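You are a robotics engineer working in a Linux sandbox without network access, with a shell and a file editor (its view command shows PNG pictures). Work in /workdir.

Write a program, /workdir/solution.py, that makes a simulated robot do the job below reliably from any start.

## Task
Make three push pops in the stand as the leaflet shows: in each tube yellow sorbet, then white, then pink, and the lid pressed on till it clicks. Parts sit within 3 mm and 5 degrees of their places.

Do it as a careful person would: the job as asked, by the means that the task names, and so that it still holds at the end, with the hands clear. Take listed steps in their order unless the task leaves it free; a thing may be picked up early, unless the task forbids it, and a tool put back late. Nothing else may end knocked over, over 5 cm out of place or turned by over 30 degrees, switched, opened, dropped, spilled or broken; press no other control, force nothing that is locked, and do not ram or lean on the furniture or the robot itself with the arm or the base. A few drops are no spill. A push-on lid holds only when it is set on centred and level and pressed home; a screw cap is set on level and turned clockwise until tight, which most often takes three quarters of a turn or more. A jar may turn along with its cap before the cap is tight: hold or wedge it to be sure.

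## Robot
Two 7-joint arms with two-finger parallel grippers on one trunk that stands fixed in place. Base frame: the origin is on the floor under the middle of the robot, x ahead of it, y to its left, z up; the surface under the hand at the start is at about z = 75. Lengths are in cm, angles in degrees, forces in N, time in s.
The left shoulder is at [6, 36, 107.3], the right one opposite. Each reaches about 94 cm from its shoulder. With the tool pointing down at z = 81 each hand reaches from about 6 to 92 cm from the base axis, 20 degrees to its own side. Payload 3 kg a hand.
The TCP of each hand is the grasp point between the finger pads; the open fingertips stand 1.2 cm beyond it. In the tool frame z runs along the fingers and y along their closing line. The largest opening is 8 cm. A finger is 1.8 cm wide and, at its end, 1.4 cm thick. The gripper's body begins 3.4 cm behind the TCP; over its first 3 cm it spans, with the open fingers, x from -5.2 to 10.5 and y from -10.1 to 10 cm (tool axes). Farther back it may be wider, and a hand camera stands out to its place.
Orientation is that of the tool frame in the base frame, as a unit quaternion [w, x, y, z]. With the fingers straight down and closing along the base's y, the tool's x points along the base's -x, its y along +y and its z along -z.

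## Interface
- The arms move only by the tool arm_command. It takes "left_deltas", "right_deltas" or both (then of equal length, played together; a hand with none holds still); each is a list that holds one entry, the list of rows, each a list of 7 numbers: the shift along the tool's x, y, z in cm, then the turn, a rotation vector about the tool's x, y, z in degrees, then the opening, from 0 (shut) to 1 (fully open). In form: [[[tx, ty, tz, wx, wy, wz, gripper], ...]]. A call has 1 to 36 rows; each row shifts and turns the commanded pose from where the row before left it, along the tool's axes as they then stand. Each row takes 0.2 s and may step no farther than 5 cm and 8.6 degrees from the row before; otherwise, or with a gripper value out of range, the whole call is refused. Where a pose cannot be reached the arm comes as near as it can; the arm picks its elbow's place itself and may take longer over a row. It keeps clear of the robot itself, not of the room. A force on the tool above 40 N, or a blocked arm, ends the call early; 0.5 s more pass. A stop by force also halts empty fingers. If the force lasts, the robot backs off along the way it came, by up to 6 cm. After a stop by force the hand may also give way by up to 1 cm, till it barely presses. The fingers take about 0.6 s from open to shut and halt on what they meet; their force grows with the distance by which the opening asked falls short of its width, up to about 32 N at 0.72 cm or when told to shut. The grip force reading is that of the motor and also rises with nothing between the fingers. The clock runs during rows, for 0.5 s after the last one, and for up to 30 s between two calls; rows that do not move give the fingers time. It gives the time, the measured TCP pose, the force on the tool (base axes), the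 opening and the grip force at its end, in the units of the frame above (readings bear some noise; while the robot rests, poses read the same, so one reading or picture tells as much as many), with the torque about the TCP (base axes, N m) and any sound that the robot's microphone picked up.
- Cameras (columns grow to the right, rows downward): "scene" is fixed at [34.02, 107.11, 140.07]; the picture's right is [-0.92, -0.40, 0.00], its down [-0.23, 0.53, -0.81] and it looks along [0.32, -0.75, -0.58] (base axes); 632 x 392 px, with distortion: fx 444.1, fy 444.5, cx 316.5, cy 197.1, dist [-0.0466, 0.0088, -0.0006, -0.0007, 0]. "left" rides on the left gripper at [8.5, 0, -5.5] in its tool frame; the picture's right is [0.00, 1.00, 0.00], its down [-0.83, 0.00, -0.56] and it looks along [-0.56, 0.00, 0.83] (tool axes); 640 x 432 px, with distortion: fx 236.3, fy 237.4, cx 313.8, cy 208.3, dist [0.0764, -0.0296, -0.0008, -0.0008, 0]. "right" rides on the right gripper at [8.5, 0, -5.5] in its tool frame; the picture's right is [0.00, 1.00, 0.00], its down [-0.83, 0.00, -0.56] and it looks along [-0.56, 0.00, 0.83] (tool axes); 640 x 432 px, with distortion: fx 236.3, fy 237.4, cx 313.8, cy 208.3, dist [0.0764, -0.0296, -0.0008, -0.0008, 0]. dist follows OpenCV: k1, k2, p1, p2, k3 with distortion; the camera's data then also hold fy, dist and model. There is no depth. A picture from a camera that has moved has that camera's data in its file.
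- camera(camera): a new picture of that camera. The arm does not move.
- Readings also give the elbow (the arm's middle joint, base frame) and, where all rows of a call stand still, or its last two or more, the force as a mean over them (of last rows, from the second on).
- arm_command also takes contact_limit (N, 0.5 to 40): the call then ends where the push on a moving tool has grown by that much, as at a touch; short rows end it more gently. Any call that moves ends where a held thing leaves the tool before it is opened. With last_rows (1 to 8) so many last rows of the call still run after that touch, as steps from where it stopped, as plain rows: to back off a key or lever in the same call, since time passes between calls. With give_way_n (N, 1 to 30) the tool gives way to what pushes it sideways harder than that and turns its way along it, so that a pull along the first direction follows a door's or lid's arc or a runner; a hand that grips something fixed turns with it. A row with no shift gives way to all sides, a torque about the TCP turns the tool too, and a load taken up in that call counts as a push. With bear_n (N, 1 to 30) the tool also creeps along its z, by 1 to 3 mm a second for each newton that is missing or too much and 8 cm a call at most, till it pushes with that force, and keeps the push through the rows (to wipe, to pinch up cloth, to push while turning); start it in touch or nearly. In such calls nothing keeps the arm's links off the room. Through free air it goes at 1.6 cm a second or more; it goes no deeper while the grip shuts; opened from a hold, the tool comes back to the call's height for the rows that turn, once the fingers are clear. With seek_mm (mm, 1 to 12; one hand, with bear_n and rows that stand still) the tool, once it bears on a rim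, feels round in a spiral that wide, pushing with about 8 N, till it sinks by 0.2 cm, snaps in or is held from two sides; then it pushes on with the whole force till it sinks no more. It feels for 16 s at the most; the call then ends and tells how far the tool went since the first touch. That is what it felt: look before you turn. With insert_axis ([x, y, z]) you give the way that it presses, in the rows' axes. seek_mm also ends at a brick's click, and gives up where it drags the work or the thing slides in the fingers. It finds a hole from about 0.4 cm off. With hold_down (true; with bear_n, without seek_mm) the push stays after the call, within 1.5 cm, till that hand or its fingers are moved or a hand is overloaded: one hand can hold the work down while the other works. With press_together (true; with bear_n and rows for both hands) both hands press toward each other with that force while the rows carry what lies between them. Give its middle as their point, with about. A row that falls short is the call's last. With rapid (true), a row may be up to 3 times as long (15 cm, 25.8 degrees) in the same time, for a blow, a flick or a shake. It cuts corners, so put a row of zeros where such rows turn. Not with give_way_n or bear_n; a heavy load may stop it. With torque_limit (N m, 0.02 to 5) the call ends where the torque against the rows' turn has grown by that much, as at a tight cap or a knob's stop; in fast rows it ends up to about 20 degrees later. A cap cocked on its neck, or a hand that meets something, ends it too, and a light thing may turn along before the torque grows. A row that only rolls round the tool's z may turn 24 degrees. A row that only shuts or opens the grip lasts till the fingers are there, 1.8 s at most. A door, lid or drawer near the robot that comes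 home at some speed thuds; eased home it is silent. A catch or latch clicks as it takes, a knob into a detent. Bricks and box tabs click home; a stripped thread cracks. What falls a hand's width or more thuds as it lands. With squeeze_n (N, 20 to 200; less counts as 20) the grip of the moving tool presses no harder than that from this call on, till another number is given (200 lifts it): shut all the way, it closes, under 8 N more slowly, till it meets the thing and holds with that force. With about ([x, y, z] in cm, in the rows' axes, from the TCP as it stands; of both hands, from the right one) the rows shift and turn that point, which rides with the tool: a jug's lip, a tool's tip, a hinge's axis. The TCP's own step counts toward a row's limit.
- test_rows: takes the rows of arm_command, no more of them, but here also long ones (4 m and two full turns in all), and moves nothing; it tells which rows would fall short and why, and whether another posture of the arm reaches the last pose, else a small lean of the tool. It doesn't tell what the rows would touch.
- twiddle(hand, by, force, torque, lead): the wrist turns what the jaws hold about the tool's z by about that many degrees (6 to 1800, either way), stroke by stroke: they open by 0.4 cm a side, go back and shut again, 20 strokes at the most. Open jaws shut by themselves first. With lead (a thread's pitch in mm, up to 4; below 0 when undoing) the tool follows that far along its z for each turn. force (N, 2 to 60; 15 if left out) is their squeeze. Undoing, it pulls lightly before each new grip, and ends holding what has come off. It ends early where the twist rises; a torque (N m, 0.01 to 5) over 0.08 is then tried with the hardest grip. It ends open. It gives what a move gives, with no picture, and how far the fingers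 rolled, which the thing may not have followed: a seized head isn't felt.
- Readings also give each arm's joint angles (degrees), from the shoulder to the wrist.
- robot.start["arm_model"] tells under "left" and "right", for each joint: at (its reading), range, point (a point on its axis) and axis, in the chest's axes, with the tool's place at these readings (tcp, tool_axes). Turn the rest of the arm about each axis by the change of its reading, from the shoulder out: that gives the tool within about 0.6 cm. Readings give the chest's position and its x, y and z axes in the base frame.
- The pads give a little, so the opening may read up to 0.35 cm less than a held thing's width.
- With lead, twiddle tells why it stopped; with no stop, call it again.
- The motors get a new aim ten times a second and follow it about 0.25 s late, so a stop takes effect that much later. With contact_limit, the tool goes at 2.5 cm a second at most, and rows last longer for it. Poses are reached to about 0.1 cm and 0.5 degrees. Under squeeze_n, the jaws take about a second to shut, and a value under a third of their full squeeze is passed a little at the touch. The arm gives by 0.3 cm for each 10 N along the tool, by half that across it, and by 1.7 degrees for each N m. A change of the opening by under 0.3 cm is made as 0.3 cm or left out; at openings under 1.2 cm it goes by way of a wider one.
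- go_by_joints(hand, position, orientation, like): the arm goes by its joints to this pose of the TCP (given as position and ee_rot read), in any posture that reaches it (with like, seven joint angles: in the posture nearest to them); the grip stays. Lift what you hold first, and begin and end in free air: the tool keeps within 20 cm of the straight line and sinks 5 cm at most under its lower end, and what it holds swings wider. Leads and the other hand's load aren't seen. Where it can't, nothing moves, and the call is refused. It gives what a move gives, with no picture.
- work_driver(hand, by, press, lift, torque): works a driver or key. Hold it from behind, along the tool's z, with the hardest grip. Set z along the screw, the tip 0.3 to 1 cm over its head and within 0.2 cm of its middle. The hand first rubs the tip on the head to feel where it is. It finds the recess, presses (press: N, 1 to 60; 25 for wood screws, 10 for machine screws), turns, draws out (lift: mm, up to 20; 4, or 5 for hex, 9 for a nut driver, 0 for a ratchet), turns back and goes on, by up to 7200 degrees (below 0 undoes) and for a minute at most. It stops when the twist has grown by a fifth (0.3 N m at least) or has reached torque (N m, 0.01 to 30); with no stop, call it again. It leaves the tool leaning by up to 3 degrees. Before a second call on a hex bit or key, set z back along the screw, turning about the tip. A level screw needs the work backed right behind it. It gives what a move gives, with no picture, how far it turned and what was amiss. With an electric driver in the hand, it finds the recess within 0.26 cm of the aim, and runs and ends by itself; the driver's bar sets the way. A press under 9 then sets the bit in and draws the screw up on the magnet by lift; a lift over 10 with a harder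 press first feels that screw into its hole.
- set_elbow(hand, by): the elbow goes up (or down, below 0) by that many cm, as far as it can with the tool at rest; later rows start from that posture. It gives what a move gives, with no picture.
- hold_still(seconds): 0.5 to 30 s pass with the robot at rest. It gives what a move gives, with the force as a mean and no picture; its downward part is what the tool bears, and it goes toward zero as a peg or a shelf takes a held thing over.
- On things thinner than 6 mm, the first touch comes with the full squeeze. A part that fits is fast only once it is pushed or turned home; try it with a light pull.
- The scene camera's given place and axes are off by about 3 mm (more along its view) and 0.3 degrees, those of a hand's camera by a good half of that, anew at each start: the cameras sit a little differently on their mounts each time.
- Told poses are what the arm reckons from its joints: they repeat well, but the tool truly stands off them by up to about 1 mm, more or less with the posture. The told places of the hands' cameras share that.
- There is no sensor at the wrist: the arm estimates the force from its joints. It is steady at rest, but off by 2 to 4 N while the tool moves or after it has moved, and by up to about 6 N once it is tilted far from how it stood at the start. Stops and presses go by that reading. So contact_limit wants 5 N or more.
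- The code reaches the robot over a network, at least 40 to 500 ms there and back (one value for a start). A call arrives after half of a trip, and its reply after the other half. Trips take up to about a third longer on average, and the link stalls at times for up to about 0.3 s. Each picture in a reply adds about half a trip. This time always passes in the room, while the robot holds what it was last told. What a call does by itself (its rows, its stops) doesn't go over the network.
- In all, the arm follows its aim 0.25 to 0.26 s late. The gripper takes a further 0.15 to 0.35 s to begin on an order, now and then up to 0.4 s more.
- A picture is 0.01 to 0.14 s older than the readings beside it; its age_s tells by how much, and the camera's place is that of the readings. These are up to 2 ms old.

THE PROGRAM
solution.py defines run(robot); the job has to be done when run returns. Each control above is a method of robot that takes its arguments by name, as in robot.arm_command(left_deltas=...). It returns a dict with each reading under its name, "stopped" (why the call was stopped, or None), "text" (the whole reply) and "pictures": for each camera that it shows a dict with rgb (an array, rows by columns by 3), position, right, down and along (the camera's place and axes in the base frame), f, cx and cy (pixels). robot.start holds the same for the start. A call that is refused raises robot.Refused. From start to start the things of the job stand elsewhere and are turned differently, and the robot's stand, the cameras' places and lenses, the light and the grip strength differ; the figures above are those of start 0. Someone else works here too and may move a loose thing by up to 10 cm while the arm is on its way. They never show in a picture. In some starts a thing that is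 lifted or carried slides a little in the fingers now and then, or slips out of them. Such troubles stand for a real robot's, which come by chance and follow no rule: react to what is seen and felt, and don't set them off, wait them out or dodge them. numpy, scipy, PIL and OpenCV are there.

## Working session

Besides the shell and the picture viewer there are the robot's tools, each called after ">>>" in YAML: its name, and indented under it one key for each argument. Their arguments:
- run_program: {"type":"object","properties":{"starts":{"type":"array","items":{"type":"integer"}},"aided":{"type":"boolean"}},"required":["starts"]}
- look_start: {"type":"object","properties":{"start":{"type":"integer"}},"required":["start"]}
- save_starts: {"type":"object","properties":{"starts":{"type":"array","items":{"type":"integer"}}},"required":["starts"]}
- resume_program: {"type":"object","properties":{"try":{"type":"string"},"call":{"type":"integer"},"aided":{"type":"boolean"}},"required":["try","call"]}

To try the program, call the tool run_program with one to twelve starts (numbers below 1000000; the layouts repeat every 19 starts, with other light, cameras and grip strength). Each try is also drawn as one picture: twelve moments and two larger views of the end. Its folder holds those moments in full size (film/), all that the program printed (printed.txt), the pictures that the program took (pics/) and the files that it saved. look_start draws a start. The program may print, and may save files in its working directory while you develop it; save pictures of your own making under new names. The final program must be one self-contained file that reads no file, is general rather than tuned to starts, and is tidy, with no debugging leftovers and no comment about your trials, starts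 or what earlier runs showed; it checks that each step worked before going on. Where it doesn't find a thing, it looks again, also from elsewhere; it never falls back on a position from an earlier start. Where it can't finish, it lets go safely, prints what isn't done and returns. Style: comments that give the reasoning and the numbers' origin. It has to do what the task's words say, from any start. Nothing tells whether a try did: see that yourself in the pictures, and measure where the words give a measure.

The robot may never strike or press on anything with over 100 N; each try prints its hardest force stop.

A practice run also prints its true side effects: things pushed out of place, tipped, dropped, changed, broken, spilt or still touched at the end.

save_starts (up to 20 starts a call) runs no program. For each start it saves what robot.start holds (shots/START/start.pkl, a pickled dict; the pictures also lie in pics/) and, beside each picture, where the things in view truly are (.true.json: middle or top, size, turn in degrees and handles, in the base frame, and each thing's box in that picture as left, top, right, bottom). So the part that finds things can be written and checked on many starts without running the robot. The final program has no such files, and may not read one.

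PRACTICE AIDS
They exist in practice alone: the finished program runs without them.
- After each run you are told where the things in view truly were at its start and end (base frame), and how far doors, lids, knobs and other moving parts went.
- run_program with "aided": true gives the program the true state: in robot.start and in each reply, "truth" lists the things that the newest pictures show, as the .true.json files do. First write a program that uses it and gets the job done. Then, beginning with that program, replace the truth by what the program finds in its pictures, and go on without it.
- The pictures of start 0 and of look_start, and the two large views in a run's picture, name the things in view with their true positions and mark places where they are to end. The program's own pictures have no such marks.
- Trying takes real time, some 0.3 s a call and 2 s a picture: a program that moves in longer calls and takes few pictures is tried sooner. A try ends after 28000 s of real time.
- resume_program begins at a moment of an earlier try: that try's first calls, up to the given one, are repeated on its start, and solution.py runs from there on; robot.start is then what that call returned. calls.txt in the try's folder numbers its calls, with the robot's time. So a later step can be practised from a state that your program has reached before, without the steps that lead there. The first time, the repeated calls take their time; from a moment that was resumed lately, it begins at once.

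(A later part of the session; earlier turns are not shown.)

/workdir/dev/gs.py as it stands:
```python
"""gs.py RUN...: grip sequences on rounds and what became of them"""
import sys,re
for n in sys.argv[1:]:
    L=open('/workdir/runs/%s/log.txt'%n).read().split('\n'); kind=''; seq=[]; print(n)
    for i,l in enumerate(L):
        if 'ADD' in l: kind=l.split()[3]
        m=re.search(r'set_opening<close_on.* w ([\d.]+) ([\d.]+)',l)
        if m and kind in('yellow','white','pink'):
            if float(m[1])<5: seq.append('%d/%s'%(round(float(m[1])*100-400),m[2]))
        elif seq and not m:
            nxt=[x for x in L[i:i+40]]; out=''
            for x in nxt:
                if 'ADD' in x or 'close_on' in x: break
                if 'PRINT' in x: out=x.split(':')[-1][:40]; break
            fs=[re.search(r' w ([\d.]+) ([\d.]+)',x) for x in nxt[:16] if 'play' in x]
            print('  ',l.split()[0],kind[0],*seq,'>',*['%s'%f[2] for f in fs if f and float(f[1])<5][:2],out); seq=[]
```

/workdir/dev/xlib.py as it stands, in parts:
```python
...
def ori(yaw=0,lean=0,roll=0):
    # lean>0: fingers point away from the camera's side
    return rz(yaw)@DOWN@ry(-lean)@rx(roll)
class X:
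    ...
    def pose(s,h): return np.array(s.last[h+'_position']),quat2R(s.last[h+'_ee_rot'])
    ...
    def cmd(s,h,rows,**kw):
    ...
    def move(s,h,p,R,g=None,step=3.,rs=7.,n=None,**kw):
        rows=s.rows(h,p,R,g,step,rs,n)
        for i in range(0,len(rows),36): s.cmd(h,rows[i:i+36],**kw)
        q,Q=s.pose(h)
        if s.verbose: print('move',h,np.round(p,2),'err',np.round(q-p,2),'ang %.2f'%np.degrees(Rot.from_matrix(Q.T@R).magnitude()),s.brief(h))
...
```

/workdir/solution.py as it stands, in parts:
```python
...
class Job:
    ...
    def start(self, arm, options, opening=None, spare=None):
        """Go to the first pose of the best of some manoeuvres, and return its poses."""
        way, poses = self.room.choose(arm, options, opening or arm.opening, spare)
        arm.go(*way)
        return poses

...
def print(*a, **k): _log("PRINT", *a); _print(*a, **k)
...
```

```bash
cd /workdir; cat dev/e5.py; tail -n +2 runs/008_start1/printed.txt | cut -c1-200; tail -n +2 runs/008_start14/printed.txt | cut -c1-200; python3 dev/gs.py 019_start1 019_start2 021_start0 021_start2 021_start8; grep -n "SOFT_GRIPS\b.*=" runs/019_start1/solution.py runs/021_start0/solution.py
```

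```text
def run(robot):
    x=X(robot); L='left'
    T=robot.start['truth']
    x.move('right',[45,-25,105],ori(0))
    W=sorted([t for t in T if 'coconut' in t['name']],key=lambda t:-t['centre'][1])
    p=W[0]['centre'][:2]; Rr=ori(W[0]['yaw']+90)
    x.move(L,[*p,100],Rr,g=5.6/8)
    x.move(L,[*p,81],Rr); x.move(L,[*p,77.55],Rr,step=1,contact_limit=10)
    z=lambda w,dz=0:[0,0,dz,0,0,0,w/8]
    S={'A':[[z(4.0)]],
       'B':[[z(4.45)],[z(4.0)]],
       'C':[[z(4.0,.03),z(4.0,-.03),z(4.0,.03),z(4.0,-.03)]],
       'D':[[z(w,.03*(-1)**i) for i,w in enumerate([5.2,4.8,4.4,4.0,4.0,4.0])]],
       'E':[[z(w) for w in (5.2,4.8,4.4,4.0)]]}
    out={k:[] for k in S}
    for n in range(14):
        for k,calls in S.items():
            for rows in calls: r=x.cmd(L,rows)
            a='%.2f/%.0f'%(r['left_gripper_width'],r['left_grip_force'])
            r=robot.hold_still(seconds=.5)
            if abs(r['left_grip_force']-float(a.split('/')[1]))>2: a+='>%.2f/%.0f'%(r['left_gripper_width'],r['left_grip_force'])
            x.cmd(L,[z(5.6)]); out[k].append(a)
    for k in S: print(k,*out[k])
A 4.17/5 4.14/9 4.14/9 4.14/9 4.14/8 4.14/10 4.14/9 4.14/9 4.14/9 4.14/9 4.14/9 4.14/9 4.14/8 4.14/9
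B 4.14/7 4.14/9 4.14/9 4.14/8 4.14/10 4.14/9 4.14/9 4.14/9 4.14/9 4.14/9 4.14/9 4.14/9 4.14/8 4.14/9
C 4.14/9 4.14/9 4.14/9 4.14/9 4.14/10 4.14/9 4.14/9 4.14/9 4.14/9 4.14/9 4.14/10 4.14/9 4.14/9 4.14/9
D 4.14/9 4.14/9 4.14/9 4.14/9 4.14/8 4.14/9 4.14/9 4.14/10 4.14/9 4.14/9 4.14/9 4.14/9 4.14/9 4.14/9
E 4.14/9 4.14/9 4.14/8 4.14/8 4.14/9 4.14/9 4.14/9 4.14/9 4.14/8 4.14/9 4.14/9 4.14/8 4.14/9 4.14/9
A 4.12/12 4.12/12 4.12/11 4.12/11 4.12/11 4.12/12 4.12/12 4.12/11 4.12/12 4.12/12 4.12/11 4.12/11 4.12/11 4.12/11
B 4.12/12 4.12/11 4.12/12 4.12/12 4.12/12 4.12/11 4.12/12 4.12/12 4.12/12 4.12/12 4.12/12 4.12/11 4.12/12 4.12/11
C 4.12/11 4.12/11 4.12/11 4.12/11 4.12/11 4.12/11 4.12/11 4.12/11 4.12/11 4.12/11 4.12/11 4.12/12 4.12/11 4.12/11
D 4.12/11 4.12/11 4.12/11 4.12/12 4.12/11 4.12/11 4.12/12 4.12/12 4.12/11 4.12/11 4.12/11 4.12/11 4.12/11 4.12/11
E 4.15/8 4.12/12 4.12/12 4.12/12 4.12/12 4.12/11 4.12/12 4.12/12 4.12/11 4.12/11 4.12/12 4.12/12 4.12/11 4.12/11
019_start1
   182.4 y 11/1.3 > 0.9 0.6 
   200.6 y 14/1.2 > 1.3 0.6 
   225.7 y 17/0.1 >  the yellow sorbet is not in the fingers
   301.8 y 14/0.0 >  the yellow sorbet is not in the fingers
   343.0 y 14/0.0 >  the yellow sorbet is not in the fingers
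   381.5 y 14/0.0 >  the yellow sorbet is not in the fingers
   422.5 y 14/0.1 >  the yellow sorbet is not in the fingers
019_start2
   191.7 y 14/1.0 > 1.4 0.3 
   211.1 y 14/0.8 > 1.0 1.2 
   235.2 y 18/0.6 > 0.6 0.8 
   254.1 w 18/0.0 >  the white sorbet is not in the fingers
   290.6 w 18/0.0 >  the white sorbet is not in the fingers
   332.9 w 18/0.1 >  the white sorbet is not in the fingers
   373.7 w 18/0.0 >  the white sorbet is not in the fingers
   408.4 w 18/0.1 >  the white sorbet is not in the fingers
   447.2 w 18/0.1 >  the white sorbet is not in the fingers
021_start0
   397.4 y 14/0.5 -1/4.9 > 5.0 4.1 
   422.2 y 14/1.3 >  the stand is not where it was
   551.1 y 14/0.6 11/1.8 >  the stand is not where it was
   621.6 y 14/0.6 -1/4.4 >  the stand is not where it was
   679.1 w 14/1.5 > 1.7 2.0 
   709.8 w 17/0.4 14/2.8 > 2.7 3.0 
   741.1 w 17/0.4 14/2.4 >  the stand is not where it was
   865.2 w 17/2.2 >  the stand is not where it was
   989.7 w 17/0.9 17/3.0 >  the stand is not where it was
   1054.0 p 17/0.2 11/1.0 > 0.9 1.2 
   1079.6 p 14/0.5 -4/3.1 > 3.9 3.3 
   1117.1 p 17/0.1 11/0.9 2/0.1 2/0.0 2/0.2 -4/1.3 > 1.2 0.9  the round did not go into the mouth
021_start2
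   287.0 y 14/1.0 > 1.6 0.7 
   311.7 y -22/20.4 10/0.5 0/4.8 > 4.8 4.9 
   331.5 y 10/1.9 > 1.6 1.1 
   350.9 w 14/1.1 > 0.6 0.6 
   376.7 w 14/0.6 10/2.6 > 1.9  the held thing left the tool; the comma
   425.6 w 14/1.0 > 0.8 0.7 
   451.3 p 14/0.1 14/0.2 7/0.5 -8/4.3 > 4.3 4.0 
   477.1 p 14/0.3 14/0.0 7/0.7 -8/4.4 > 4.3 4.1 
   507.3 p 14/0.2 7/0.9 -4/4.6 > 4.0 4.2 
021_start8
   322.4 y 12/1.0 > 1.6 0.5 
   349.4 y 3/4.0 > 4.1 4.7 
   415.1 y 3/4.2 > 4.3 4.4 
   439.0 w 6/24.1 > 24.6 24.1 
   465.2 w 6/24.4 > 24.0 24.3 
   492.6 w 16/2.6 > 2.5 2.7 
   520.1 p 12/0.7 -1/3.9 > 3.6 3.5 
   549.2 p 12/0.8 -1/3.2 > 3.6 4.0 
   574.9 p 12/1.5 > 0.8 0.8 
runs/021_start0/solution.py:1033:SOFT_GRIPS, SOFT_FORCE = np.arange(4.12, 3.9, -0.03), 1.0
```

```bash
cd /workdir; cp solution.py /tmp/sol_debug.py; cat > dev/e11.py <<'E'
def run(robot):
    x=X(robot); L='left'; T=robot.start['truth']; log=open('g.txt','w')
    z=lambda w,dz=0:[0,0,dz,0,0,0,w/8]
    def close(tag,o,aim):
        r0=x.cmd(L,[z(o)]); r=x.cmd(L,[z(aim)]); r2=robot.hold_still(seconds=.5)
        print(tag,o,'%.2f'%aim,r0['left_gripper_width'],r['left_gripper_width'],r['left_grip_force'],r2['left_gripper_width'],r2['left_grip_force'],'%.2f'%(r['time']-r0['time']),file=log,flush=True)
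        return r
    x.move('right',[45,-30,105],ori(0))
    for o in (5.6,5.64,4.7):
        for aim in np.arange(4.22,3.89,-.02): close('air',o,aim)
    for name,lo in (('coconut',3.89),('passion',3.89)):
        t=min([t for t in T if name in t['name']],key=lambda t:np.hypot(t['centre'][0]-6,t['centre'][1]-36))
        y0=t['yaw']; y0=y0+22.5*round((-30-y0)/22.5); p=t['centre'][:2]
        x.cmd(L,[z(5.6)]); x.g[L]=5.6/8
        for off in (0,11.25):
            Rr=ori(y0+off)
            x.move(L,[*p,95],Rr); x.move(L,[*p,82],Rr); x.move(L,[*p,82],Rr); x.move(L,[*p,77.55],Rr,step=1)
            for o in (5.6,4.7):
                for aim in np.arange(4.18,lo,-.02): close('%s%d'%(name[0],off),o,aim)
            x.cmd(L,[z(5.6)]); x.move(L,[*p,82],Rr)
E
cat dev/xlib.py dev/e11.py > solution.py
```

```text
(no output)
```

>>> run_program:
  starts: [10,14]
  aided: true

```text
start 10: the program ran to its end; ended at 650 s after 540 calls; force stops 0; side effects: none; picture: runs/023_start10/film.png
truly, at the start (base frame, cm): push pop stand middle [60.1, 35.0, 78.9], turned 100.0 degrees; push pop tube middle [69.4, 73.8, 78.0], turned -93.0 degrees; passion fruit sorbet round middle [67.4, 14.0, 76.5], turned -115.0 degrees; coconut sorbet round middle [73.8, 11.1, 76.5], turned -115.0 degrees; raspberry sorbet round middle [80.1, 8.1, 76.5], turned -115.0 degrees; push pop tube middle [69.0, 66.6, 78.0], turned -93.0 degrees; passion fruit sorbet round middle [64.5, 7.6, 76.5], turned -115.0 degrees; coconut sorbet round middle [70.9, 4.7, 76.5], turned -115.0 degrees; raspberry sorbet round middle [77.2, 1.8, 76.5], turned -115.0 degrees; push pop tube middle [68.7, 59.4, 78.0], turned -93.0 degrees; passion fruit sorbet round middle [61.6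, 1.3, 76.5], turned -115.0 degrees; coconut sorbet round middle [67.9, -1.6, 76.5], turned -115.0 degrees; raspberry sorbet round middle [74.3, -4.6, 76.5], turned -115.0 degrees; push pop lid middle [72.9, 50.0, 75.7], turned 25.0 degrees; push pop lid middle [73.2, 35.5, 75.7], turned 11.0 degrees; push pop lid middle [77.5, 25.7, 75.7], turned -124.0 degrees
truly, at the end (base frame, cm): push pop stand middle [60.1, 35.0, 78.9], turned 100.0 degrees; push pop tube middle [69.4, 73.8, 78.0], turned -93.0 degrees; passion fruit sorbet round middle [67.4, 14.0, 76.5], turned -115.0 degrees; coconut sorbet round middle [73.8, 11.1, 76.5], turned -115.0 degrees; raspberry sorbet round middle [80.1, 8.1, 76.5], turned -115.0 degrees; push pop tube middle [69.0, 66.6, 78.0], turned -93.0 degrees; passion fruit sorbet round middle [64.5, 7.6, 76.5], turned -114.0 degrees; coconut sorbet round middle [70.9, 4.7, 76.5], turned -115.0 degrees; raspberry sorbet round middle [77.2, 1.8, 76.5], turned -115.0 degrees; push pop tube middle [68.7, 59.4, 78.0], turned -93.0 degrees; passion fruit sorbet round middle [61.6, 1.3, 76.5], turned -115.0 degrees; coconut sorbet round middle [67.9, -1.7, 76.5], turned -115.0 degrees; raspberry sorbet round middle [74.3, -4.6, 76.5], turned -115.0 degrees; push pop lid middle [72.9, 50.0, 75.7], turned 25.0 degrees; push pop lid middle [73.2, 35.5, 75.7], turned 11.0 degrees; push pop lid middle [77.5, 25.7, 75.7], turned -124.0 degrees

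start 14: the program ran to its end; ended at 659 s after 540 calls; force stops 0; side effects: pops passion1 broken; picture: runs/023_start14/film.png
truly, at the start (base frame, cm): push pop stand middle [52.4, 32.3, 78.9], turned 25.0 degrees; push pop tube middle [55.5, 68.5, 78.0], turned -86.0 degrees; passion fruit sorbet round middle [47.6, 4.9, 76.5], turned -82.0 degrees; coconut sorbet round middle [54.6, 5.9, 76.5], turned -82.0 degrees; raspberry sorbet round middle [61.5, 6.9, 76.5], turned -82.0 degrees; push pop tube middle [56.0, 61.3, 78.0], turned -86.0 degrees; passion fruit sorbet round middle [48.6, -2.0, 76.5], turned -82.0 degrees; coconut sorbet round middle [55.5, -1.0, 76.5], turned -82.0 degrees; raspberry sorbet round middle [62.5, 0.0, 76.5], turned -82.0 degrees; push pop tube middle [56.4, 54.1, 78.0], turned -86.0 degrees; passion fruit sorbet round middle [49.6, -8.9, 76.5], turned -82.0 degrees; coconut sorbet round middle [56.5, -8.0, 76.5], turned -82.0 degrees; raspberry sorbet round middle [63.5, -7.0, 76.5], turned -82.0 degrees; push pop lid middle [70.2, 45.6, 75.7], turned -91.0 degrees; push pop lid middle [75.7, 34.9, 75.7], turned -132.0 degrees; push pop lid middle [75.2, 24.3, 75.7], turned 120.0 degrees
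truly, at the end (base frame, cm): push pop stand middle [52.4, 32.3, 78.9], turned 25.0 degrees; push pop tube middle [55.5, 68.5, 78.0], turned -86.0 degrees; passion fruit sorbet round middle [47.6, 4.9, 76.5], turned -82.0 degrees; coconut sorbet round middle [54.6, 5.9, 76.5], turned -82.0 degrees; raspberry sorbet round middle [61.5, 6.9, 76.5], turned -82.0 degrees; push pop tube middle [56.0, 61.3, 78.0], turned -86.0 degrees; passion fruit sorbet round middle [48.6, -2.0, 76.5], turned -82.0 degrees; coconut sorbet round middle [55.5, -1.0, 76.5], turned -82.0 degrees; raspberry sorbet round middle [62.5, 0.0, 76.5], turned -82.0 degrees; push pop tube middle [56.4, 54.1, 78.0], turned -86.0 degrees; passion fruit sorbet round middle [49.6, -8.9, 76.5], turned -82.0 degrees; coconut sorbet round middle [56.5, -8.0, 76.5], turned -82.0 degrees; raspberry sorbet round middle [63.5, -7.0, 76.5], turned -82.0 degrees; push pop lid middle [70.2, 45.6, 75.7], turned -91.0 degrees; push pop lid middle [75.7, 34.9, 75.7], turned -132.0 degrees; push pop lid middle [75.2, 24.3, 75.7], turned 120.0 degrees
```

```bash
cd /workdir; cat > dev/m2.py <<'E'
import sys,itertools
for n in sys.argv[1:]:
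    print(n); R=[l.split() for l in open('/workdir/runs/%s/g.txt'%n)]
    for k,g in itertools.groupby(R,key=lambda r:r[:2]):
        g=list(g); c=lambda w:round(float(w)*100-400)
        print(*k,'open',sorted({r[3] for r in g}))
        print('   ',*['%d:%d%s%s'%(c(r[2]),c(r[4]),'' if k[0]=='air' else '/'+r[5],'' if abs(float(r[4])-float(r[6]))<.035 and abs(float(r[5])-float(r[7]))<1.5 else '>%d/%s'%(c(r[6]),r[7])) for r in g])
        print('    t',*['%.1f'%float(r[8]) for r in g])
E
python3 dev/m2.py 023_start10 023_start14
```

```text
023_start10
air 5.6 open ['5.59']
    22:21 20:21 18:21 16:21 14:9 12:9 10:9 8:9 6:9 4:0 2:0 0:0 -2:0 -4:0 -6:-9 -8:-9 -10:-9
    t 1.0 1.2 1.2 1.2 1.2 1.2 1.0 1.0 1.2 1.2 1.2 1.0 1.2 1.2 1.2 1.2 1.3
air 5.64 open ['5.59']
    22:21 20:21 18:21 16:21 14:9 12:9 10:9 8:9 6:9 4:0 2:0 0:0 -2:0 -4:0 -6:-9 -8:-9 -10:-9
    t 1.1 1.2 1.2 1.2 1.2 1.3 1.0 1.2 1.2 1.0 1.2 1.2 1.2 1.0 1.2 1.0 1.0
air 4.7 open ['4.69']
    22:21 20:21 18:21 16:21 14:9 12:9 10:9 8:9 6:9 4:0 2:0 0:0 -2:0 -4:0 -6:-9 -8:-9 -10:-9
    t 1.2 1.0 1.2 1.0 1.2 1.2 1.2 1.0 1.4 1.2 1.2 1.2 1.2 1.2 1.0 1.0 1.0
c0 5.6 open ['5.57', '5.59', '5.61', '5.63']
    18:21/0.0 16:21/0.0 14:19/3.2 12:16/3.2 10:16/3.9 8:7/39.1 6:16/5.6 4:14/8.3 2:14/10.8 0:14/10.4 -2:14/10.9 -4:14/11.8 -6:14/12.2 -8:12/14.7 -10:12/15.3
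    t 5.6 1.2 1.1 1.0 1.2 2.0 2.3 1.9 1.4 1.0 1.4 1.2 1.2 1.5 1.4
c0 4.7 open ['4.67', '4.71', '4.74']
    18:21/0.0 16:19/3.0 14:7/37.9 12:16/4.4 10:16/4.0 8:7/39.4 6:16/5.4 4:14/10.2 2:14/10.5 0:14/11.2 -2:14/11.5 -4:14/11.7 -6:12/16.1 -8:12/15.1 -10:12/18.7
    t 1.0 1.2 1.4 1.0 1.2 2.0 1.8 1.2 1.6 1.0 1.2 1.0 1.2 1.2 1.4
c11 5.6 open ['5.59', '5.61']
    18:21/0.1 16:12/0.4 14:12/0.0 12:12/0.1 10:12/0.1 8:12/0.0 6:12/3.1 4:9/4.3 2:9/4.0 0:9/8.8 -2:9/8.8 -4:7/11.5 -6:7/11.7 -8:7/12.0 -10:7/12.4
    t 1.2 1.2 1.2 1.3 1.4 1.2 1.2 1.2 1.2 2.1 1.9 1.2 1.0 1.2 1.0
c11 4.7 open ['4.67', '4.69', '4.71']
    18:19/0.0 16:19/0.1 14:19/0.1 12:12/1.8 10:12/0.1 8:12/0.0 6:12/4.2 4:9/4.1 2:9/3.6 0:7/15.8>9/8.8 -2:9/8.7 -4:7/11.2 -6:7/11.1 -8:7/12.3 -10:7/12.0
    t 1.0 1.0 1.2 1.0 1.2 1.0 1.2 1.0 1.2 1.0 1.9 1.4 1.4 1.0 1.2
p0 5.6 open ['5.54', '5.57', '5.59', '5.61', '5.63']
    18:19/1.2 16:21/0.5 14:14/1.3 12:14/0.9 10:0/5.2 8:0/5.7 6:0/5.2 4:7/2.9 2:7/3.4 0:7/4.1 -2:5/4.3 -4:-41/24.6>-4/0.0 -6:-2/0.2 -8:-9/1.7 -10:-7/0.7
    t 1.0 5.6 1.2 5.6 1.4 1.0 1.4 1.2 1.2 1.2 1.3 1.3 5.6 1.2 5.7
p0 4.7 open ['4.67', '4.69', '4.74', '4.76']
    18:14/0.0 16:14/0.1 14:14/0.1 12:14/0.0 10:14/0.0 8:3/0.1 6:3/0.1 4:3/0.0 2:3/0.1 0:3/0.1 -2:3/0.0 -4:-7/0.6 -6:-4/0.5 -8:-20/5.4 -10:-7/1.2
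    t 1.3 1.2 1.2 1.2 1.2 1.2 1.2 1.0 1.0 1.0 1.2 1.0 1.0 1.0 1.4
p11 5.6 open ['5.63']
    18:23/0.0 16:14/0.2 14:14/0.0 12:14/0.1 10:14/0.1 8:14/0.0 6:3/0.1 4:3/0.1 2:3/0.2 0:3/0.0 -2:3/0.1 -4:-7/0.1 -6:-7/0.0 -8:-7/0.0 -10:-7/0.1
    t 1.2 1.2 1.2 1.2 1.2 1.2 1.0 1.2 1.2 1.2 1.2 1.2 1.0 1.0 1.0
p11 4.7 open ['4.74']
    18:14/0.1 16:14/0.0 14:14/0.1 12:14/0.0 10:14/0.0 8:14/0.1 6:3/0.0 4:3/0.0 2:3/0.1 0:3/0.0 -2:3/0.2 -4:-7/0.1 -6:-7/0.1 -8:-7/0.0 -10:-7/0.2
    t 1.2 1.2 1.0 1.2 1.0 1.3 1.2 1.0 1.4 1.0 1.2 1.2 1.2 1.2 1.0
023_start14
air 5.6 open ['5.6']
    22:21 20:21 18:21 16:21 14:9 12:9 10:9 8:9 6:9 4:0 2:0 0:0 -2:0 -4:0 -6:-11 -8:-11 -10:-11
    t 1.3 1.1 1.2 1.2 1.2 1.3 1.3 1.2 1.2 1.2 1.2 1.3 1.3 1.2 1.2 1.3 1.1
air 5.64 open ['5.6']
    22:21 20:21 18:21 16:21 14:9 12:9 10:9 8:9 6:9 4:0 2:0 0:0 -2:0 -4:0 -6:-11 -8:-11 -10:-11
    t 1.3 1.2 1.2 1.2 1.3 1.1 1.1 1.0 1.2 1.2 1.3 1.3 1.3 1.2 1.2 1.3 1.3
air 4.7 open ['4.7']
    22:21 20:21 18:21 16:21 14:9 12:9 10:9 8:9 6:9 4:0 2:0 0:0 -2:0 -4:0 -6:-11 -8:-11 -10:-11
    t 1.1 1.0 1.0 1.0 1.0 1.3 1.0 1.2 1.2 1.3 1.1 1.1 1.2 1.2 1.2 1.3 1.1
c0 5.6 open ['5.57', '5.6', '5.63']
    18:21/0.2 16:21/0.2 14:18/3.2 12:18/3.9 10:18/3.9 8:18/4.5 6:15/5.8 4:15/8.9 2:15/8.7 0:12/11.2 -2:12/10.9 -4:12/12.7 -6:12/11.9 -8:12/15.3 -10:12/15.5
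    t 1.2 1.2 1.2 1.3 1.1 1.0 1.9 1.8 2.1 1.5 1.5 1.2 1.6 1.2 1.2
c0 4.7 open ['4.67', '4.73']
    18:23/0.1 16:18/2.4 14:15/9.8 12:9/39.5 10:18/3.7 8:18/4.2 6:15/5.3 4:12/15.7>15/9.1 2:15/9.1 0:12/11.1 -2:12/11.3 -4:12/11.6 -6:12/11.9 -8:12/15.9 -10:12/15.1
    t 1.1 1.3 1.0 1.0 1.2 1.3 2.0 1.0 1.8 1.2 1.5 1.3 1.3 1.0 1.2
c11 5.6 open ['5.57', '5.6', '5.63']
    18:23/0.1 16:12/0.0 14:12/0.4 12:12/0.1 10:12/0.0 8:12/0.0 6:12/3.4 4:9/3.8 2:9/3.9 0:9/16.4>9/4.7 -2:9/16.3>9/8.7 -4:9/12.0 -6:9/11.6 -8:9/8.9 -10:9/11.8
    t 1.1 1.3 1.2 1.2 1.2 1.3 1.3 1.3 1.2 1.2 1.1 1.5 1.3 1.2 1.2
c11 4.7 open ['4.67', '4.7', '4.73']
    18:18/0.1 16:18/0.1 14:18/0.0 12:12/1.8 10:12/0.0 8:12/0.1 6:12/3.9 4:9/3.9 2:9/4.2 0:6/16.4>9/5.0 -2:9/8.7 -4:9/11.2 -6:9/11.9 -8:9/8.9 -10:9/12.1
    t 1.0 1.1 1.3 1.1 5.6 5.6 1.2 1.1 1.3 1.1 2.0 1.4 1.4 1.3 1.3
p0 5.6 open ['5.57', '5.6', '5.63', '5.65']
    18:18/0.4 16:21/1.0 14:12/1.4 12:15/0.0 10:15/0.1 8:6/0.7 6:6/0.1 4:6/0.0 2:6/0.1 0:0/2.0 -2:3/0.1 -4:-6/0.3 -6:-3/0.7 -8:-6/0.1 -10:-6/0.1
    t 1.0 5.6 1.2 1.8 1.1 1.1 1.2 5.6 1.2 1.3 1.7 1.3 1.1 2.0 1.2
p0 4.7 open ['4.73']
    18:15/0.0 16:15/0.0 14:15/0.2 12:15/0.0 10:15/0.0 8:3/0.0 6:3/0.1 4:3/0.1 2:3/0.0 0:3/0.1 -2:-6/0.1 -4:-6/0.1 -6:-6/0.0 -8:-6/0.1 -10:-6/0.2
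    t 1.2 1.3 1.3 1.0 1.0 1.2 1.2 1.2 1.3 1.1 1.0 1.0 1.2 1.0 1.3
p11 5.6 open ['5.63']
    18:15/0.1 16:15/0.1 14:15/0.1 12:15/0.1 10:15/0.0 8:3/0.0 6:3/0.0 4:3/0.2 2:3/0.2 0:3/0.1 -2:-6/0.0 -4:-6/0.1 -6:-6/0.0 -8:-6/0.1 -10:-6/0.2
    t 1.2 1.3 1.1 1.1 1.0 1.2 1.2 1.3 1.1 1.0 1.2 1.2 1.3 1.3 1.2
p11 4.7 open ['4.73']
    18:15/0.0 16:15/0.1 14:15/0.1 12:15/0.1 10:15/0.0 8:3/0.0 6:3/0.0 4:3/0.0 2:3/0.1 0:3/0.0 -2:-6/0.1 -4:-6/0.0 -6:-6/0.0 -8:-6/0.0 -10:-6/0.0
    t 1.0 1.2 1.2 1.3 1.3 1.3 1.2 1.2 1.0 1.1 1.3 1.1 1.0 1.0 1.0
```

```bash
cd /workdir; cat > dev/m3.py <<'E'
import sys,itertools
for n in sys.argv[1:]:
    print(n); R=[l.split() for l in open('/workdir/runs/%s/g.txt'%n)]
    for k,g in itertools.groupby(R,key=lambda r:r[:2]):
        if k[0] in('air','p11') or k==['p0','4.7']: continue
        g=list(g); c=lambda w:round(float(w)*100-400)
        def tgt(r): o=float(r[3]); return c(o+round((float(r[2])-o)/.1)*.1)
        print(*k,*['a%d t%d=%d/%s(%s)|'%(c(r[2]),tgt(r),c(r[4]),r[5],r[8][:3]) for r in g[:11]])
E
python3 dev/m3.py 023_start10 023_start14; head -3 runs/023_start10/g.txt
```

```text
023_start10
c0 5.6 a18 t19=21/0.0(5.6)| a16 t19=21/0.0(1.2)| a14 t9=19/3.2(1.1)| a12 t9=16/3.2(1.0)| a10 t7=16/3.9(1.2)| a8 t7=7/39.1(2.0)| a6 t9=16/5.6(2.3)| a4 t7=14/8.3(1.9)| a2 t3=14/10.8(1.4)| a0 t3=14/10.4(1.0)| a-2 t3=14/10.9(1.4)|
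c0 4.7 a18 t21=21/0.0(1.0)| a16 t21=19/3.0(1.2)| a14 t17=7/37.9(1.4)| a12 t17=16/4.4(1.0)| a10 t7=16/4.0(1.2)| a8 t7=7/39.4(2.0)| a6 t7=16/5.4(1.8)| a4 t7=14/10.2(1.2)| a2 t4=14/10.5(1.6)| a0 t4=14/11.2(1.0)| a-2 t-6=14/11.5(1.2)|
c11 5.6 a18 t21=21/0.1(1.2)| a16 t11=12/0.4(1.2)| a14 t11=12/0.0(1.2)| a12 t11=12/0.1(1.3)| a10 t11=12/0.1(1.4)| a8 t11=12/0.0(1.2)| a6 t1=12/3.1(1.2)| a4 t1=9/4.3(1.2)| a2 t-1=9/4.0(1.2)| a0 t-1=9/8.8(2.1)| a-2 t-1=9/8.8(1.9)|
c11 4.7 a18 t17=19/0.0(1.0)| a16 t17=19/0.1(1.0)| a14 t17=19/0.1(1.2)| a12 t17=12/1.8(1.0)| a10 t11=12/0.1(1.2)| a8 t11=12/0.0(1.0)| a6 t1=12/4.2(1.2)| a4 t1=9/4.1(1.0)| a2 t-1=9/3.6(1.2)| a0 t-1=7/15.8(1.0)| a-2 t-1=9/8.7(1.9)|
p0 5.6 a18 t19=19/1.2(1.0)| a16 t19=21/0.5(5.6)| a14 t9=14/1.3(1.2)| a12 t13=14/0.9(5.6)| a10 t14=0/5.2(1.4)| a8 t11=0/5.7(1.0)| a6 t1=0/5.2(1.4)| a4 t1=7/2.9(1.2)| a2 t-1=7/3.4(1.2)| a0 t-3=7/4.1(1.2)| a-2 t-3=5/4.3(1.3)|
023_start14
c0 5.6 a18 t20=21/0.2(1.2)| a16 t20=21/0.2(1.2)| a14 t10=18/3.2(1.2)| a12 t7=18/3.9(1.3)| a10 t7=18/3.9(1.1)| a8 t7=18/4.5(1.0)| a6 t7=15/5.8(1.9)| a4 t7=15/8.9(1.8)| a2 t3=15/8.7(2.1)| a0 t3=12/11.2(1.5)| a-2 t3=12/10.9(1.5)|
c0 4.7 a18 t13=23/0.1(1.1)| a16 t13=18/2.4(1.3)| a14 t17=15/9.8(1.0)| a12 t13=9/39.5(1.0)| a10 t7=18/3.7(1.2)| a8 t7=18/4.2(1.3)| a6 t7=15/5.3(2.0)| a4 t7=12/15.7(1.0)| a2 t3=15/9.1(1.8)| a0 t3=12/11.1(1.2)| a-2 t-7=12/11.3(1.5)|
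c11 5.6 a18 t13=23/0.1(1.1)| a16 t13=12/0.0(1.3)| a14 t13=12/0.4(1.2)| a12 t13=12/0.1(1.2)| a10 t13=12/0.0(1.2)| a8 t13=12/0.0(1.3)| a6 t3=12/3.4(1.3)| a4 t0=9/3.8(1.3)| a2 t0=9/3.9(1.2)| a0 t0=9/16.4(1.2)| a-2 t0=9/16.3(1.1)|
c11 4.7 a18 t17=18/0.1(1.0)| a16 t17=18/0.1(1.1)| a14 t17=18/0.0(1.3)| a12 t17=12/1.8(1.1)| a10 t10=12/0.0(5.6)| a8 t3=12/0.1(5.6)| a6 t3=12/3.9(1.2)| a4 t0=9/3.9(1.1)| a2 t0=9/4.2(1.3)| a0 t0=6/16.4(1.1)| a-2 t0=9/8.7(2.0)|
p0 5.6 a18 t17=18/0.4(1.0)| a16 t20=21/1.0(5.6)| a14 t10=12/1.4(1.2)| a12 t13=15/0.0(1.8)| a10 t5=15/0.1(1.1)| a8 t5=6/0.7(1.1)| a6 t7=6/0.1(1.2)| a4 t7=6/0.0(5.6)| a2 t-3=6/0.1(1.2)| a0 t-3=0/2.0(1.3)| a-2 t0=3/0.1(1.7)|
air 5.6 4.22 5.59 4.21 0.1 4.21 0.2 1.00
air 5.6 4.20 5.59 4.21 0.1 4.21 0.1 1.20
air 5.6 4.18 5.59 4.21 0.1 4.21 0.0 1.20
```

```bash
cd /workdir; cat > dev/e12.py <<'E'
def run(robot):
    x=X(robot); L='left'; T=robot.start['truth']; log=open('g.txt','w'); rng=np.random.default_rng(1)
    z=lambda w,dz=0:[0,0,dz,0,0,0,w/8]
    x.move('right',[45,-30,105],ori(0))
    x.cmd(L,[z(5.6)]); x.g[L]=5.6/8
    for i,t in enumerate([t for t in T if 'sorbet' in t['name']]):
        if 'coco' in t['name'] and i>1: continue
        p=t['centre'][:2]; y0=t['yaw']; y0=y0+90*round((-30-y0)/90)
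        x.move(L,[*p,95],ori(y0)); x.move(L,[*p,82],ori(y0)); x.move(L,[*p,82],ori(y0)); x.move(L,[*p,77.55],ori(y0),step=1)
        if np.linalg.norm(x.pose(L)[0]-[*p,77.55])>.3: x.move(L,[*p,85],ori(y0)); continue
        bad=0
        for rep in range(24):
            off=rng.uniform(-11,11); x.move(L,[*p,77.55],ori(y0+off)); r0=x.last
            o=r0['left_gripper_width']; tg=o-.1*np.ceil((o-4.08)/.1-1e-6); aim=tg+.03
            r=x.cmd(L,[z(aim)]); r2=robot.hold_still(seconds=1)
            print(t['name'][0]+str(i),'%.0f'%off,'%.2f'%tg,r['left_gripper_width'],r['left_grip_force'],r2['left_gripper_width'],r2['left_grip_force'],'%.2f'%(r['time']-r0['time']),file=log,flush=True)
            x.cmd(L,[z(5.6)])
            bad+=r['left_grip_force']<.3 and r['left_gripper_width']<4.09
            if bad>2: break
        x.move(L,[*p,85],ori(y0))
E
cat dev/xlib.py dev/e12.py > solution.py
cat > dev/m4.py <<'E'
import sys,itertools
for n in sys.argv[1:]:
    print(n); R=[l.split() for l in open('/workdir/runs/%s/g.txt'%n)]
    for k,g in itertools.groupby(R,key=lambda r:r[0]):
        c=lambda w:round(float(w)*100-400)
        print(k,*['%d:%d/%.1f%s%s'%(c(r[2]),c(r[3]),float(r[4]),'' if abs(float(r[3])-float(r[5]))<.045 and abs(float(r[4])-float(r[6]))<1.5 else '>%d/%s'%(c(r[5]),r[6]),'!' if 1.55<float(r[7])<4 else '') for r in g])
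E
```

```text
(no output)
```

>>> run_program:
  starts: [13,14]
  aided: true

```text
start 13: the program ran to its end; ended at 1015 s after 709 calls; force stops 0; side effects: none; picture: runs/024_start13/film.png
truly, at the start (base frame, cm): push pop stand middle [59.1, 26.0, 78.9], turned -4.0 degrees; push pop tube middle [69.3, 61.3, 78.0], turned -88.0 degrees; passion fruit sorbet round middle [48.9, 9.8, 76.5], turned -89.0 degrees; coconut sorbet round middle [55.9, 9.9, 76.5], turned -89.0 degrees; raspberry sorbet round middle [62.8, 10.0, 76.5], turned -89.0 degrees; push pop tube middle [69.6, 54.1, 78.0], turned -88.0 degrees; passion fruit sorbet round middle [49.0, 2.8, 76.5], turned -89.0 degrees; coconut sorbet round middle [56.0, 2.9, 76.5], turned -89.0 degrees; raspberry sorbet round middle [63.0, 3.0, 76.5], turned -89.0 degrees; push pop tube middle [69.9, 46.9, 78.0], turned -88.0 degrees; passion fruit sorbet round middle [49.1, -4.2, 76.5], turned -89.0 degrees; coconut sorbet round middle [56.1, -4.1, 76.5], turned -89.0 degrees; raspberry sorbet round middle [63.1, -4.0, 76.5], turned -89.0 degrees; push pop lid middle [62.4, 36.6, 75.7], turned 1.0 degrees; push pop lid middle [45.3, 37.9, 75.7], turned 146.0 degrees; push pop lid middle [74.6, 11.2, 75.7], turned -125.0 degrees
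truly, at the end (base frame, cm): push pop stand middle [59.1, 26.0, 78.9], turned -4.0 degrees; push pop tube middle [69.3, 61.3, 78.0], turned -88.0 degrees; passion fruit sorbet round middle [48.8, 9.8, 76.5], turned -92.0 degrees; coconut sorbet round middle [55.9, 9.9, 76.5], turned -90.0 degrees; raspberry sorbet round middle [62.9, 10.0, 76.5], turned -89.0 degrees; push pop tube middle [69.6, 54.1, 78.0], turned -88.0 degrees; passion fruit sorbet round middle [49.0, 2.8, 76.5], turned -89.0 degrees; coconut sorbet round middle [56.0, 2.9, 76.5], turned -89.0 degrees; raspberry sorbet round middle [62.6, 3.0, 76.5], turned -82.0 degrees; push pop tube middle [69.9, 46.9, 78.0], turned -88.0 degrees; passion fruit sorbet round middle [49.2, -4.2, 76.5], turned -92.0 degrees; coconut sorbet round middle [56.1, -4.1, 76.5], turned -89.0 degrees; raspberry sorbet round middle [63.1, -3.9, 76.5], turned -90.0 degrees; push pop lid middle [62.4, 36.6, 75.7], turned 1.0 degrees; push pop lid middle [45.3, 37.9, 75.7], turned 146.0 degrees; push pop lid middle [74.6, 11.2, 75.7], turned -125.0 degrees

start 14: the program ran to its end; ended at 891 s after 709 calls; force stops 0; side effects: none; picture: runs/024_start14/film.png
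truly, at the start (base frame, cm): push pop stand middle [52.4, 32.3, 78.9], turned 25.0 degrees; push pop tube middle [55.5, 68.5, 78.0], turned -86.0 degrees; passion fruit sorbet round middle [47.6, 4.9, 76.5], turned -82.0 degrees; coconut sorbet round middle [54.6, 5.9, 76.5], turned -82.0 degrees; raspberry sorbet round middle [61.5, 6.9, 76.5], turned -82.0 degrees; push pop tube middle [56.0, 61.3, 78.0], turned -86.0 degrees; passion fruit sorbet round middle [48.6, -2.0, 76.5], turned -82.0 degrees; coconut sorbet round middle [55.5, -1.0, 76.5], turned -82.0 degrees; raspberry sorbet round middle [62.5, 0.0, 76.5], turned -82.0 degrees; push pop tube middle [56.4, 54.1, 78.0], turned -86.0 degrees; passion fruit sorbet round middle [49.6, -8.9, 76.5], turned -82.0 degrees; coconut sorbet round middle [56.5, -8.0, 76.5], turned -82.0 degrees; raspberry sorbet round middle [63.5, -7.0, 76.5], turned -82.0 degrees; push pop lid middle [70.2, 45.6, 75.7], turned -91.0 degrees; push pop lid middle [75.7, 34.9, 75.7], turned -132.0 degrees; push pop lid middle [75.2, 24.3, 75.7], turned 120.0 degrees
truly, at the end (base frame, cm): push pop stand middle [52.4, 32.3, 78.9], turned 25.0 degrees; push pop tube middle [55.5, 68.5, 78.0], turned -86.0 degrees; passion fruit sorbet round middle [47.6, 4.9, 76.5], turned -82.0 degrees; coconut sorbet round middle [54.6, 5.9, 76.5], turned -82.0 degrees; raspberry sorbet round middle [61.5, 6.9, 76.5], turned -83.0 degrees; push pop tube middle [56.0, 61.3, 78.0], turned -86.0 degrees; passion fruit sorbet round middle [48.6, -2.0, 76.5], turned -82.0 degrees; coconut sorbet round middle [55.5, -1.0, 76.5], turned -82.0 degrees; raspberry sorbet round middle [62.4, 0.0, 76.5], turned -81.0 degrees; push pop tube middle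 [56.4, 54.1, 78.0], turned -86.0 degrees; passion fruit sorbet round middle [49.6, -8.9, 76.5], turned -82.0 degrees; coconut sorbet round middle [56.5, -8.0, 76.5], turned -82.0 degrees; raspberry sorbet round middle [63.5, -7.0, 76.5], turned -82.0 degrees; push pop lid middle [70.2, 45.6, 75.7], turned -91.0 degrees; push pop lid middle [75.7, 34.9, 75.7], turned -132.0 degrees; push pop lid middle [75.2, 24.3, 75.7], turned 120.0 degrees
```

```bash
cd /workdir; python3 dev/m4.py 024_start13 024_start14
```

```text
024_start13
p0 1:9/2.6 -1:7/2.3 7:11/1.8 1:7/1.5 -1:7/2.9 -1:7/2.8 -1:5/2.1 4:11/2.1 1:9/2.4 -1:7/2.1 7:11/1.0 1:9/2.3 -1:9/3.1 -1:7/1.6 7:11/1.7 1:9/2.3 1:7/2.3 -1:7/2.8 -1:7/3.1 -1:7/2.9 -1:7/2.1 7:11/1.4 1:9/2.0 1:7/1.6
c1 7:11/1.4 1:16/4.5 4:18/2.9 7:18/2.7 7:16/2.4 5:11/2.0 1:18/4.2 7:14/2.4! 3:18/3.5 7:16/2.5 7:18/3.0 7:14/1.7 3:11/2.9 1:18/4.6 7:18/3.1 -1:11/3.7 1:16/4.2 7:14/2.5 3:16/3.4 7:16/2.5 7:14/2.3 3:18/3.8 7:18/3.0 -1:14/4.7
r2 3:9/1.7 -1:7/2.0 7:9/1.3 1:7/1.8 7:9/1.3 1:7/1.4 7:9/1.1 1:7/1.5 7:9/1.1 -1:5/1.6 4:7/1.2 -1:7/2.4 7:11/1.2! 1:7/1.3 7:9/1.6 1:7/2.2 7:9/1.1 1:7/2.1 7:11/1.2 1:7/2.0 7:11/0.9 1:7/2.1 -1:5/2.2 4:9/1.9
p3 1:7/2.1 7:11/1.3! 1:9/2.0 1:7/1.6 7:11/1.8 1:7/1.2 7:11/1.6 1:7/1.7 -1:7/3.0 -1:7/2.6! 7:11/1.3! 1:9/2.1 -1:7/1.9 7:9/1.2 1:7/2.3 -1:7/2.2 7:11/2.0 1:9/2.5 1:7/2.5 -1:7/2.3 7:11/2.1 3:7/1.4 7:11/1.4 1:9/1.8
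r5 1:7/1.1 7:9/1.9 1:7/1.7 -1:5/2.1 4:9/1.9 1:7/2.1 -1:5/2.1 5:9/1.6 1:7/1.7 7:11/1.4 1:7/2.1 -1:5/2.8 5:7/1.2 -1:5/2.1 5:7/1.0 -1:5/1.8 3:7/1.1 -1:7/2.0 7:11/1.3 1:5/0.9 4:9/1.3 -1:7/1.9 7:9/1.6 1:7/1.0
p6 7:11/2.2 1:9/2.6 -1:7/2.9 -1:7/2.5 -1:7/2.9 -1:7/2.6 -1:7/2.2 7:11/1.2 1:9/2.3 -1:7/2.5 -1:7/2.4 -1:7/3.1 -1:5/2.1 5:9/1.7 1:7/2.0 7:11/1.4 1:9/2.3 -1:5/2.3 4:9/1.4 1:9/3.2 -1:7/3.0 7:14/2.0 3:9/2.1 1:7/2.1
r8 -1:7/2.5 7:9/1.0 1:7/2.4 7:11/1.2 1:7/2.0 -1:5/2.1 5:7/0.7 -1:7/1.8 7:9/1.7 1:7/1.8 7:9/1.2 1:7/1.9 7:11/0.6 1:7/1.9 -1:5/2.4 4:9/1.2 -1:7/1.9 7:11/1.4 1:7/2.3 -1:5/2.3 7:11/1.5 1:7/1.8 7:11/1.3 1:7/1.1
024_start14
p0 0:9/2.9 7:9/1.1 0:6/2.3 7:9/1.1 0:6/3.5 7:12/1.5 0:6/2.5 7:12/2.4 0:9/2.8 7:9/1.0 0:6/3.0 7:12/1.6 0:9/3.0 7:12/1.0 0:9/2.7 7:12/2.2 3:6/1.9 7:12/1.5 0:6/2.2 7:12/1.3 0:6/2.0 7:12/1.7 0:9/2.7 7:12/0.8
c1 0:12/4.2 0:15/5.4 5:18/5.0 7:15/3.6 4:15/3.7 3:12/3.4 0:15/6.2 7:12/3.1 3:15/4.8 7:15/3.8 4:15/4.7 7:12/3.0 3:12/2.9 0:15/6.5 7:18/4.6 7:12/2.0 3:15/5.4 7:15/3.6 3:15/5.2 7:15/3.8 4:15/3.9 3:15/4.8 7:18/4.4 7:15/3.9
r2 4:9/1.6 7:12/0.9 0:6/1.7 7:9/1.1 0:3/1.8 5:9/1.6 7:12/0.9 0:6/1.6 5:9/1.5 7:9/1.6 0:3/1.7 3:9/1.7 0:6/2.5 5:6/1.3 7:12/1.2 0:6/1.8 7:9/1.1 0:6/2.2 5:9/1.3 0:6/2.7 5:9/1.1 7:9/0.8! 0:6/2.1 5:9/1.5
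p3 0:6/2.6 4:9/1.9 0:9/3.3 7:9/0.8 0:6/3.2 7:9/1.5 0:6/2.6 7:9/2.0 0:6/3.0 7:12/1.4 0:6/2.4 7:12/1.7 0:6/2.2 7:9/1.5 0:6/2.7 7:9/0.8 0:6/2.9 7:12/1.5 0:9/3.0 7:12/1.5 0:9/2.5 7:12/1.1 0:6/2.4 7:12/1.8
r5 3:6/1.1 4:9/1.9 0:6/2.6 4:9/1.5 0:6/2.3 4:9/1.6 0:3/2.3 5:9/1.6 0:6/1.9! 5:9/1.8 0:6/2.6 4:9/1.7 7:9/1.2 0:6/2.2 4:9/1.6 0:3/2.1 3:6/1.6 7:9/1.6 0:6/1.5 7:9/0.6 7:12/1.3 0:6/2.6 7:9/1.7 0:6/2.7
p6 7:12/2.0 0:6/2.2 7:12/1.6 0:9/3.0 7:12/1.4 3:9/2.8 7:9/0.7 0:6/2.7 7:9/1.5 0:6/3.1 7:12/1.5 0:9/3.0 7:9/1.4 0:6/3.0 7:12/2.2 0:6/3.2 7:12/2.0 3:6/2.2 7:12/2.2 0:9/2.8 7:9/0.8 0:9/2.8 7:12/1.7 0:6/2.2
r8 7:9/1.8 0:6/2.1 4:9/1.7 0:6/2.1 5:9/1.9 0:3/2.2 3:6/1.1 7:9/1.7 0:6/2.4 7:9/1.0 0:3/1.5 3:9/2.1 7:9/0.6 0:6/2.6 7:9/1.4 0:3/1.8 5:9/1.9 0:3/1.5 3:9/1.8 7:12/1.3 0:6/2.9 7:9/1.1 0:6/2.6 7:9/1.4
```

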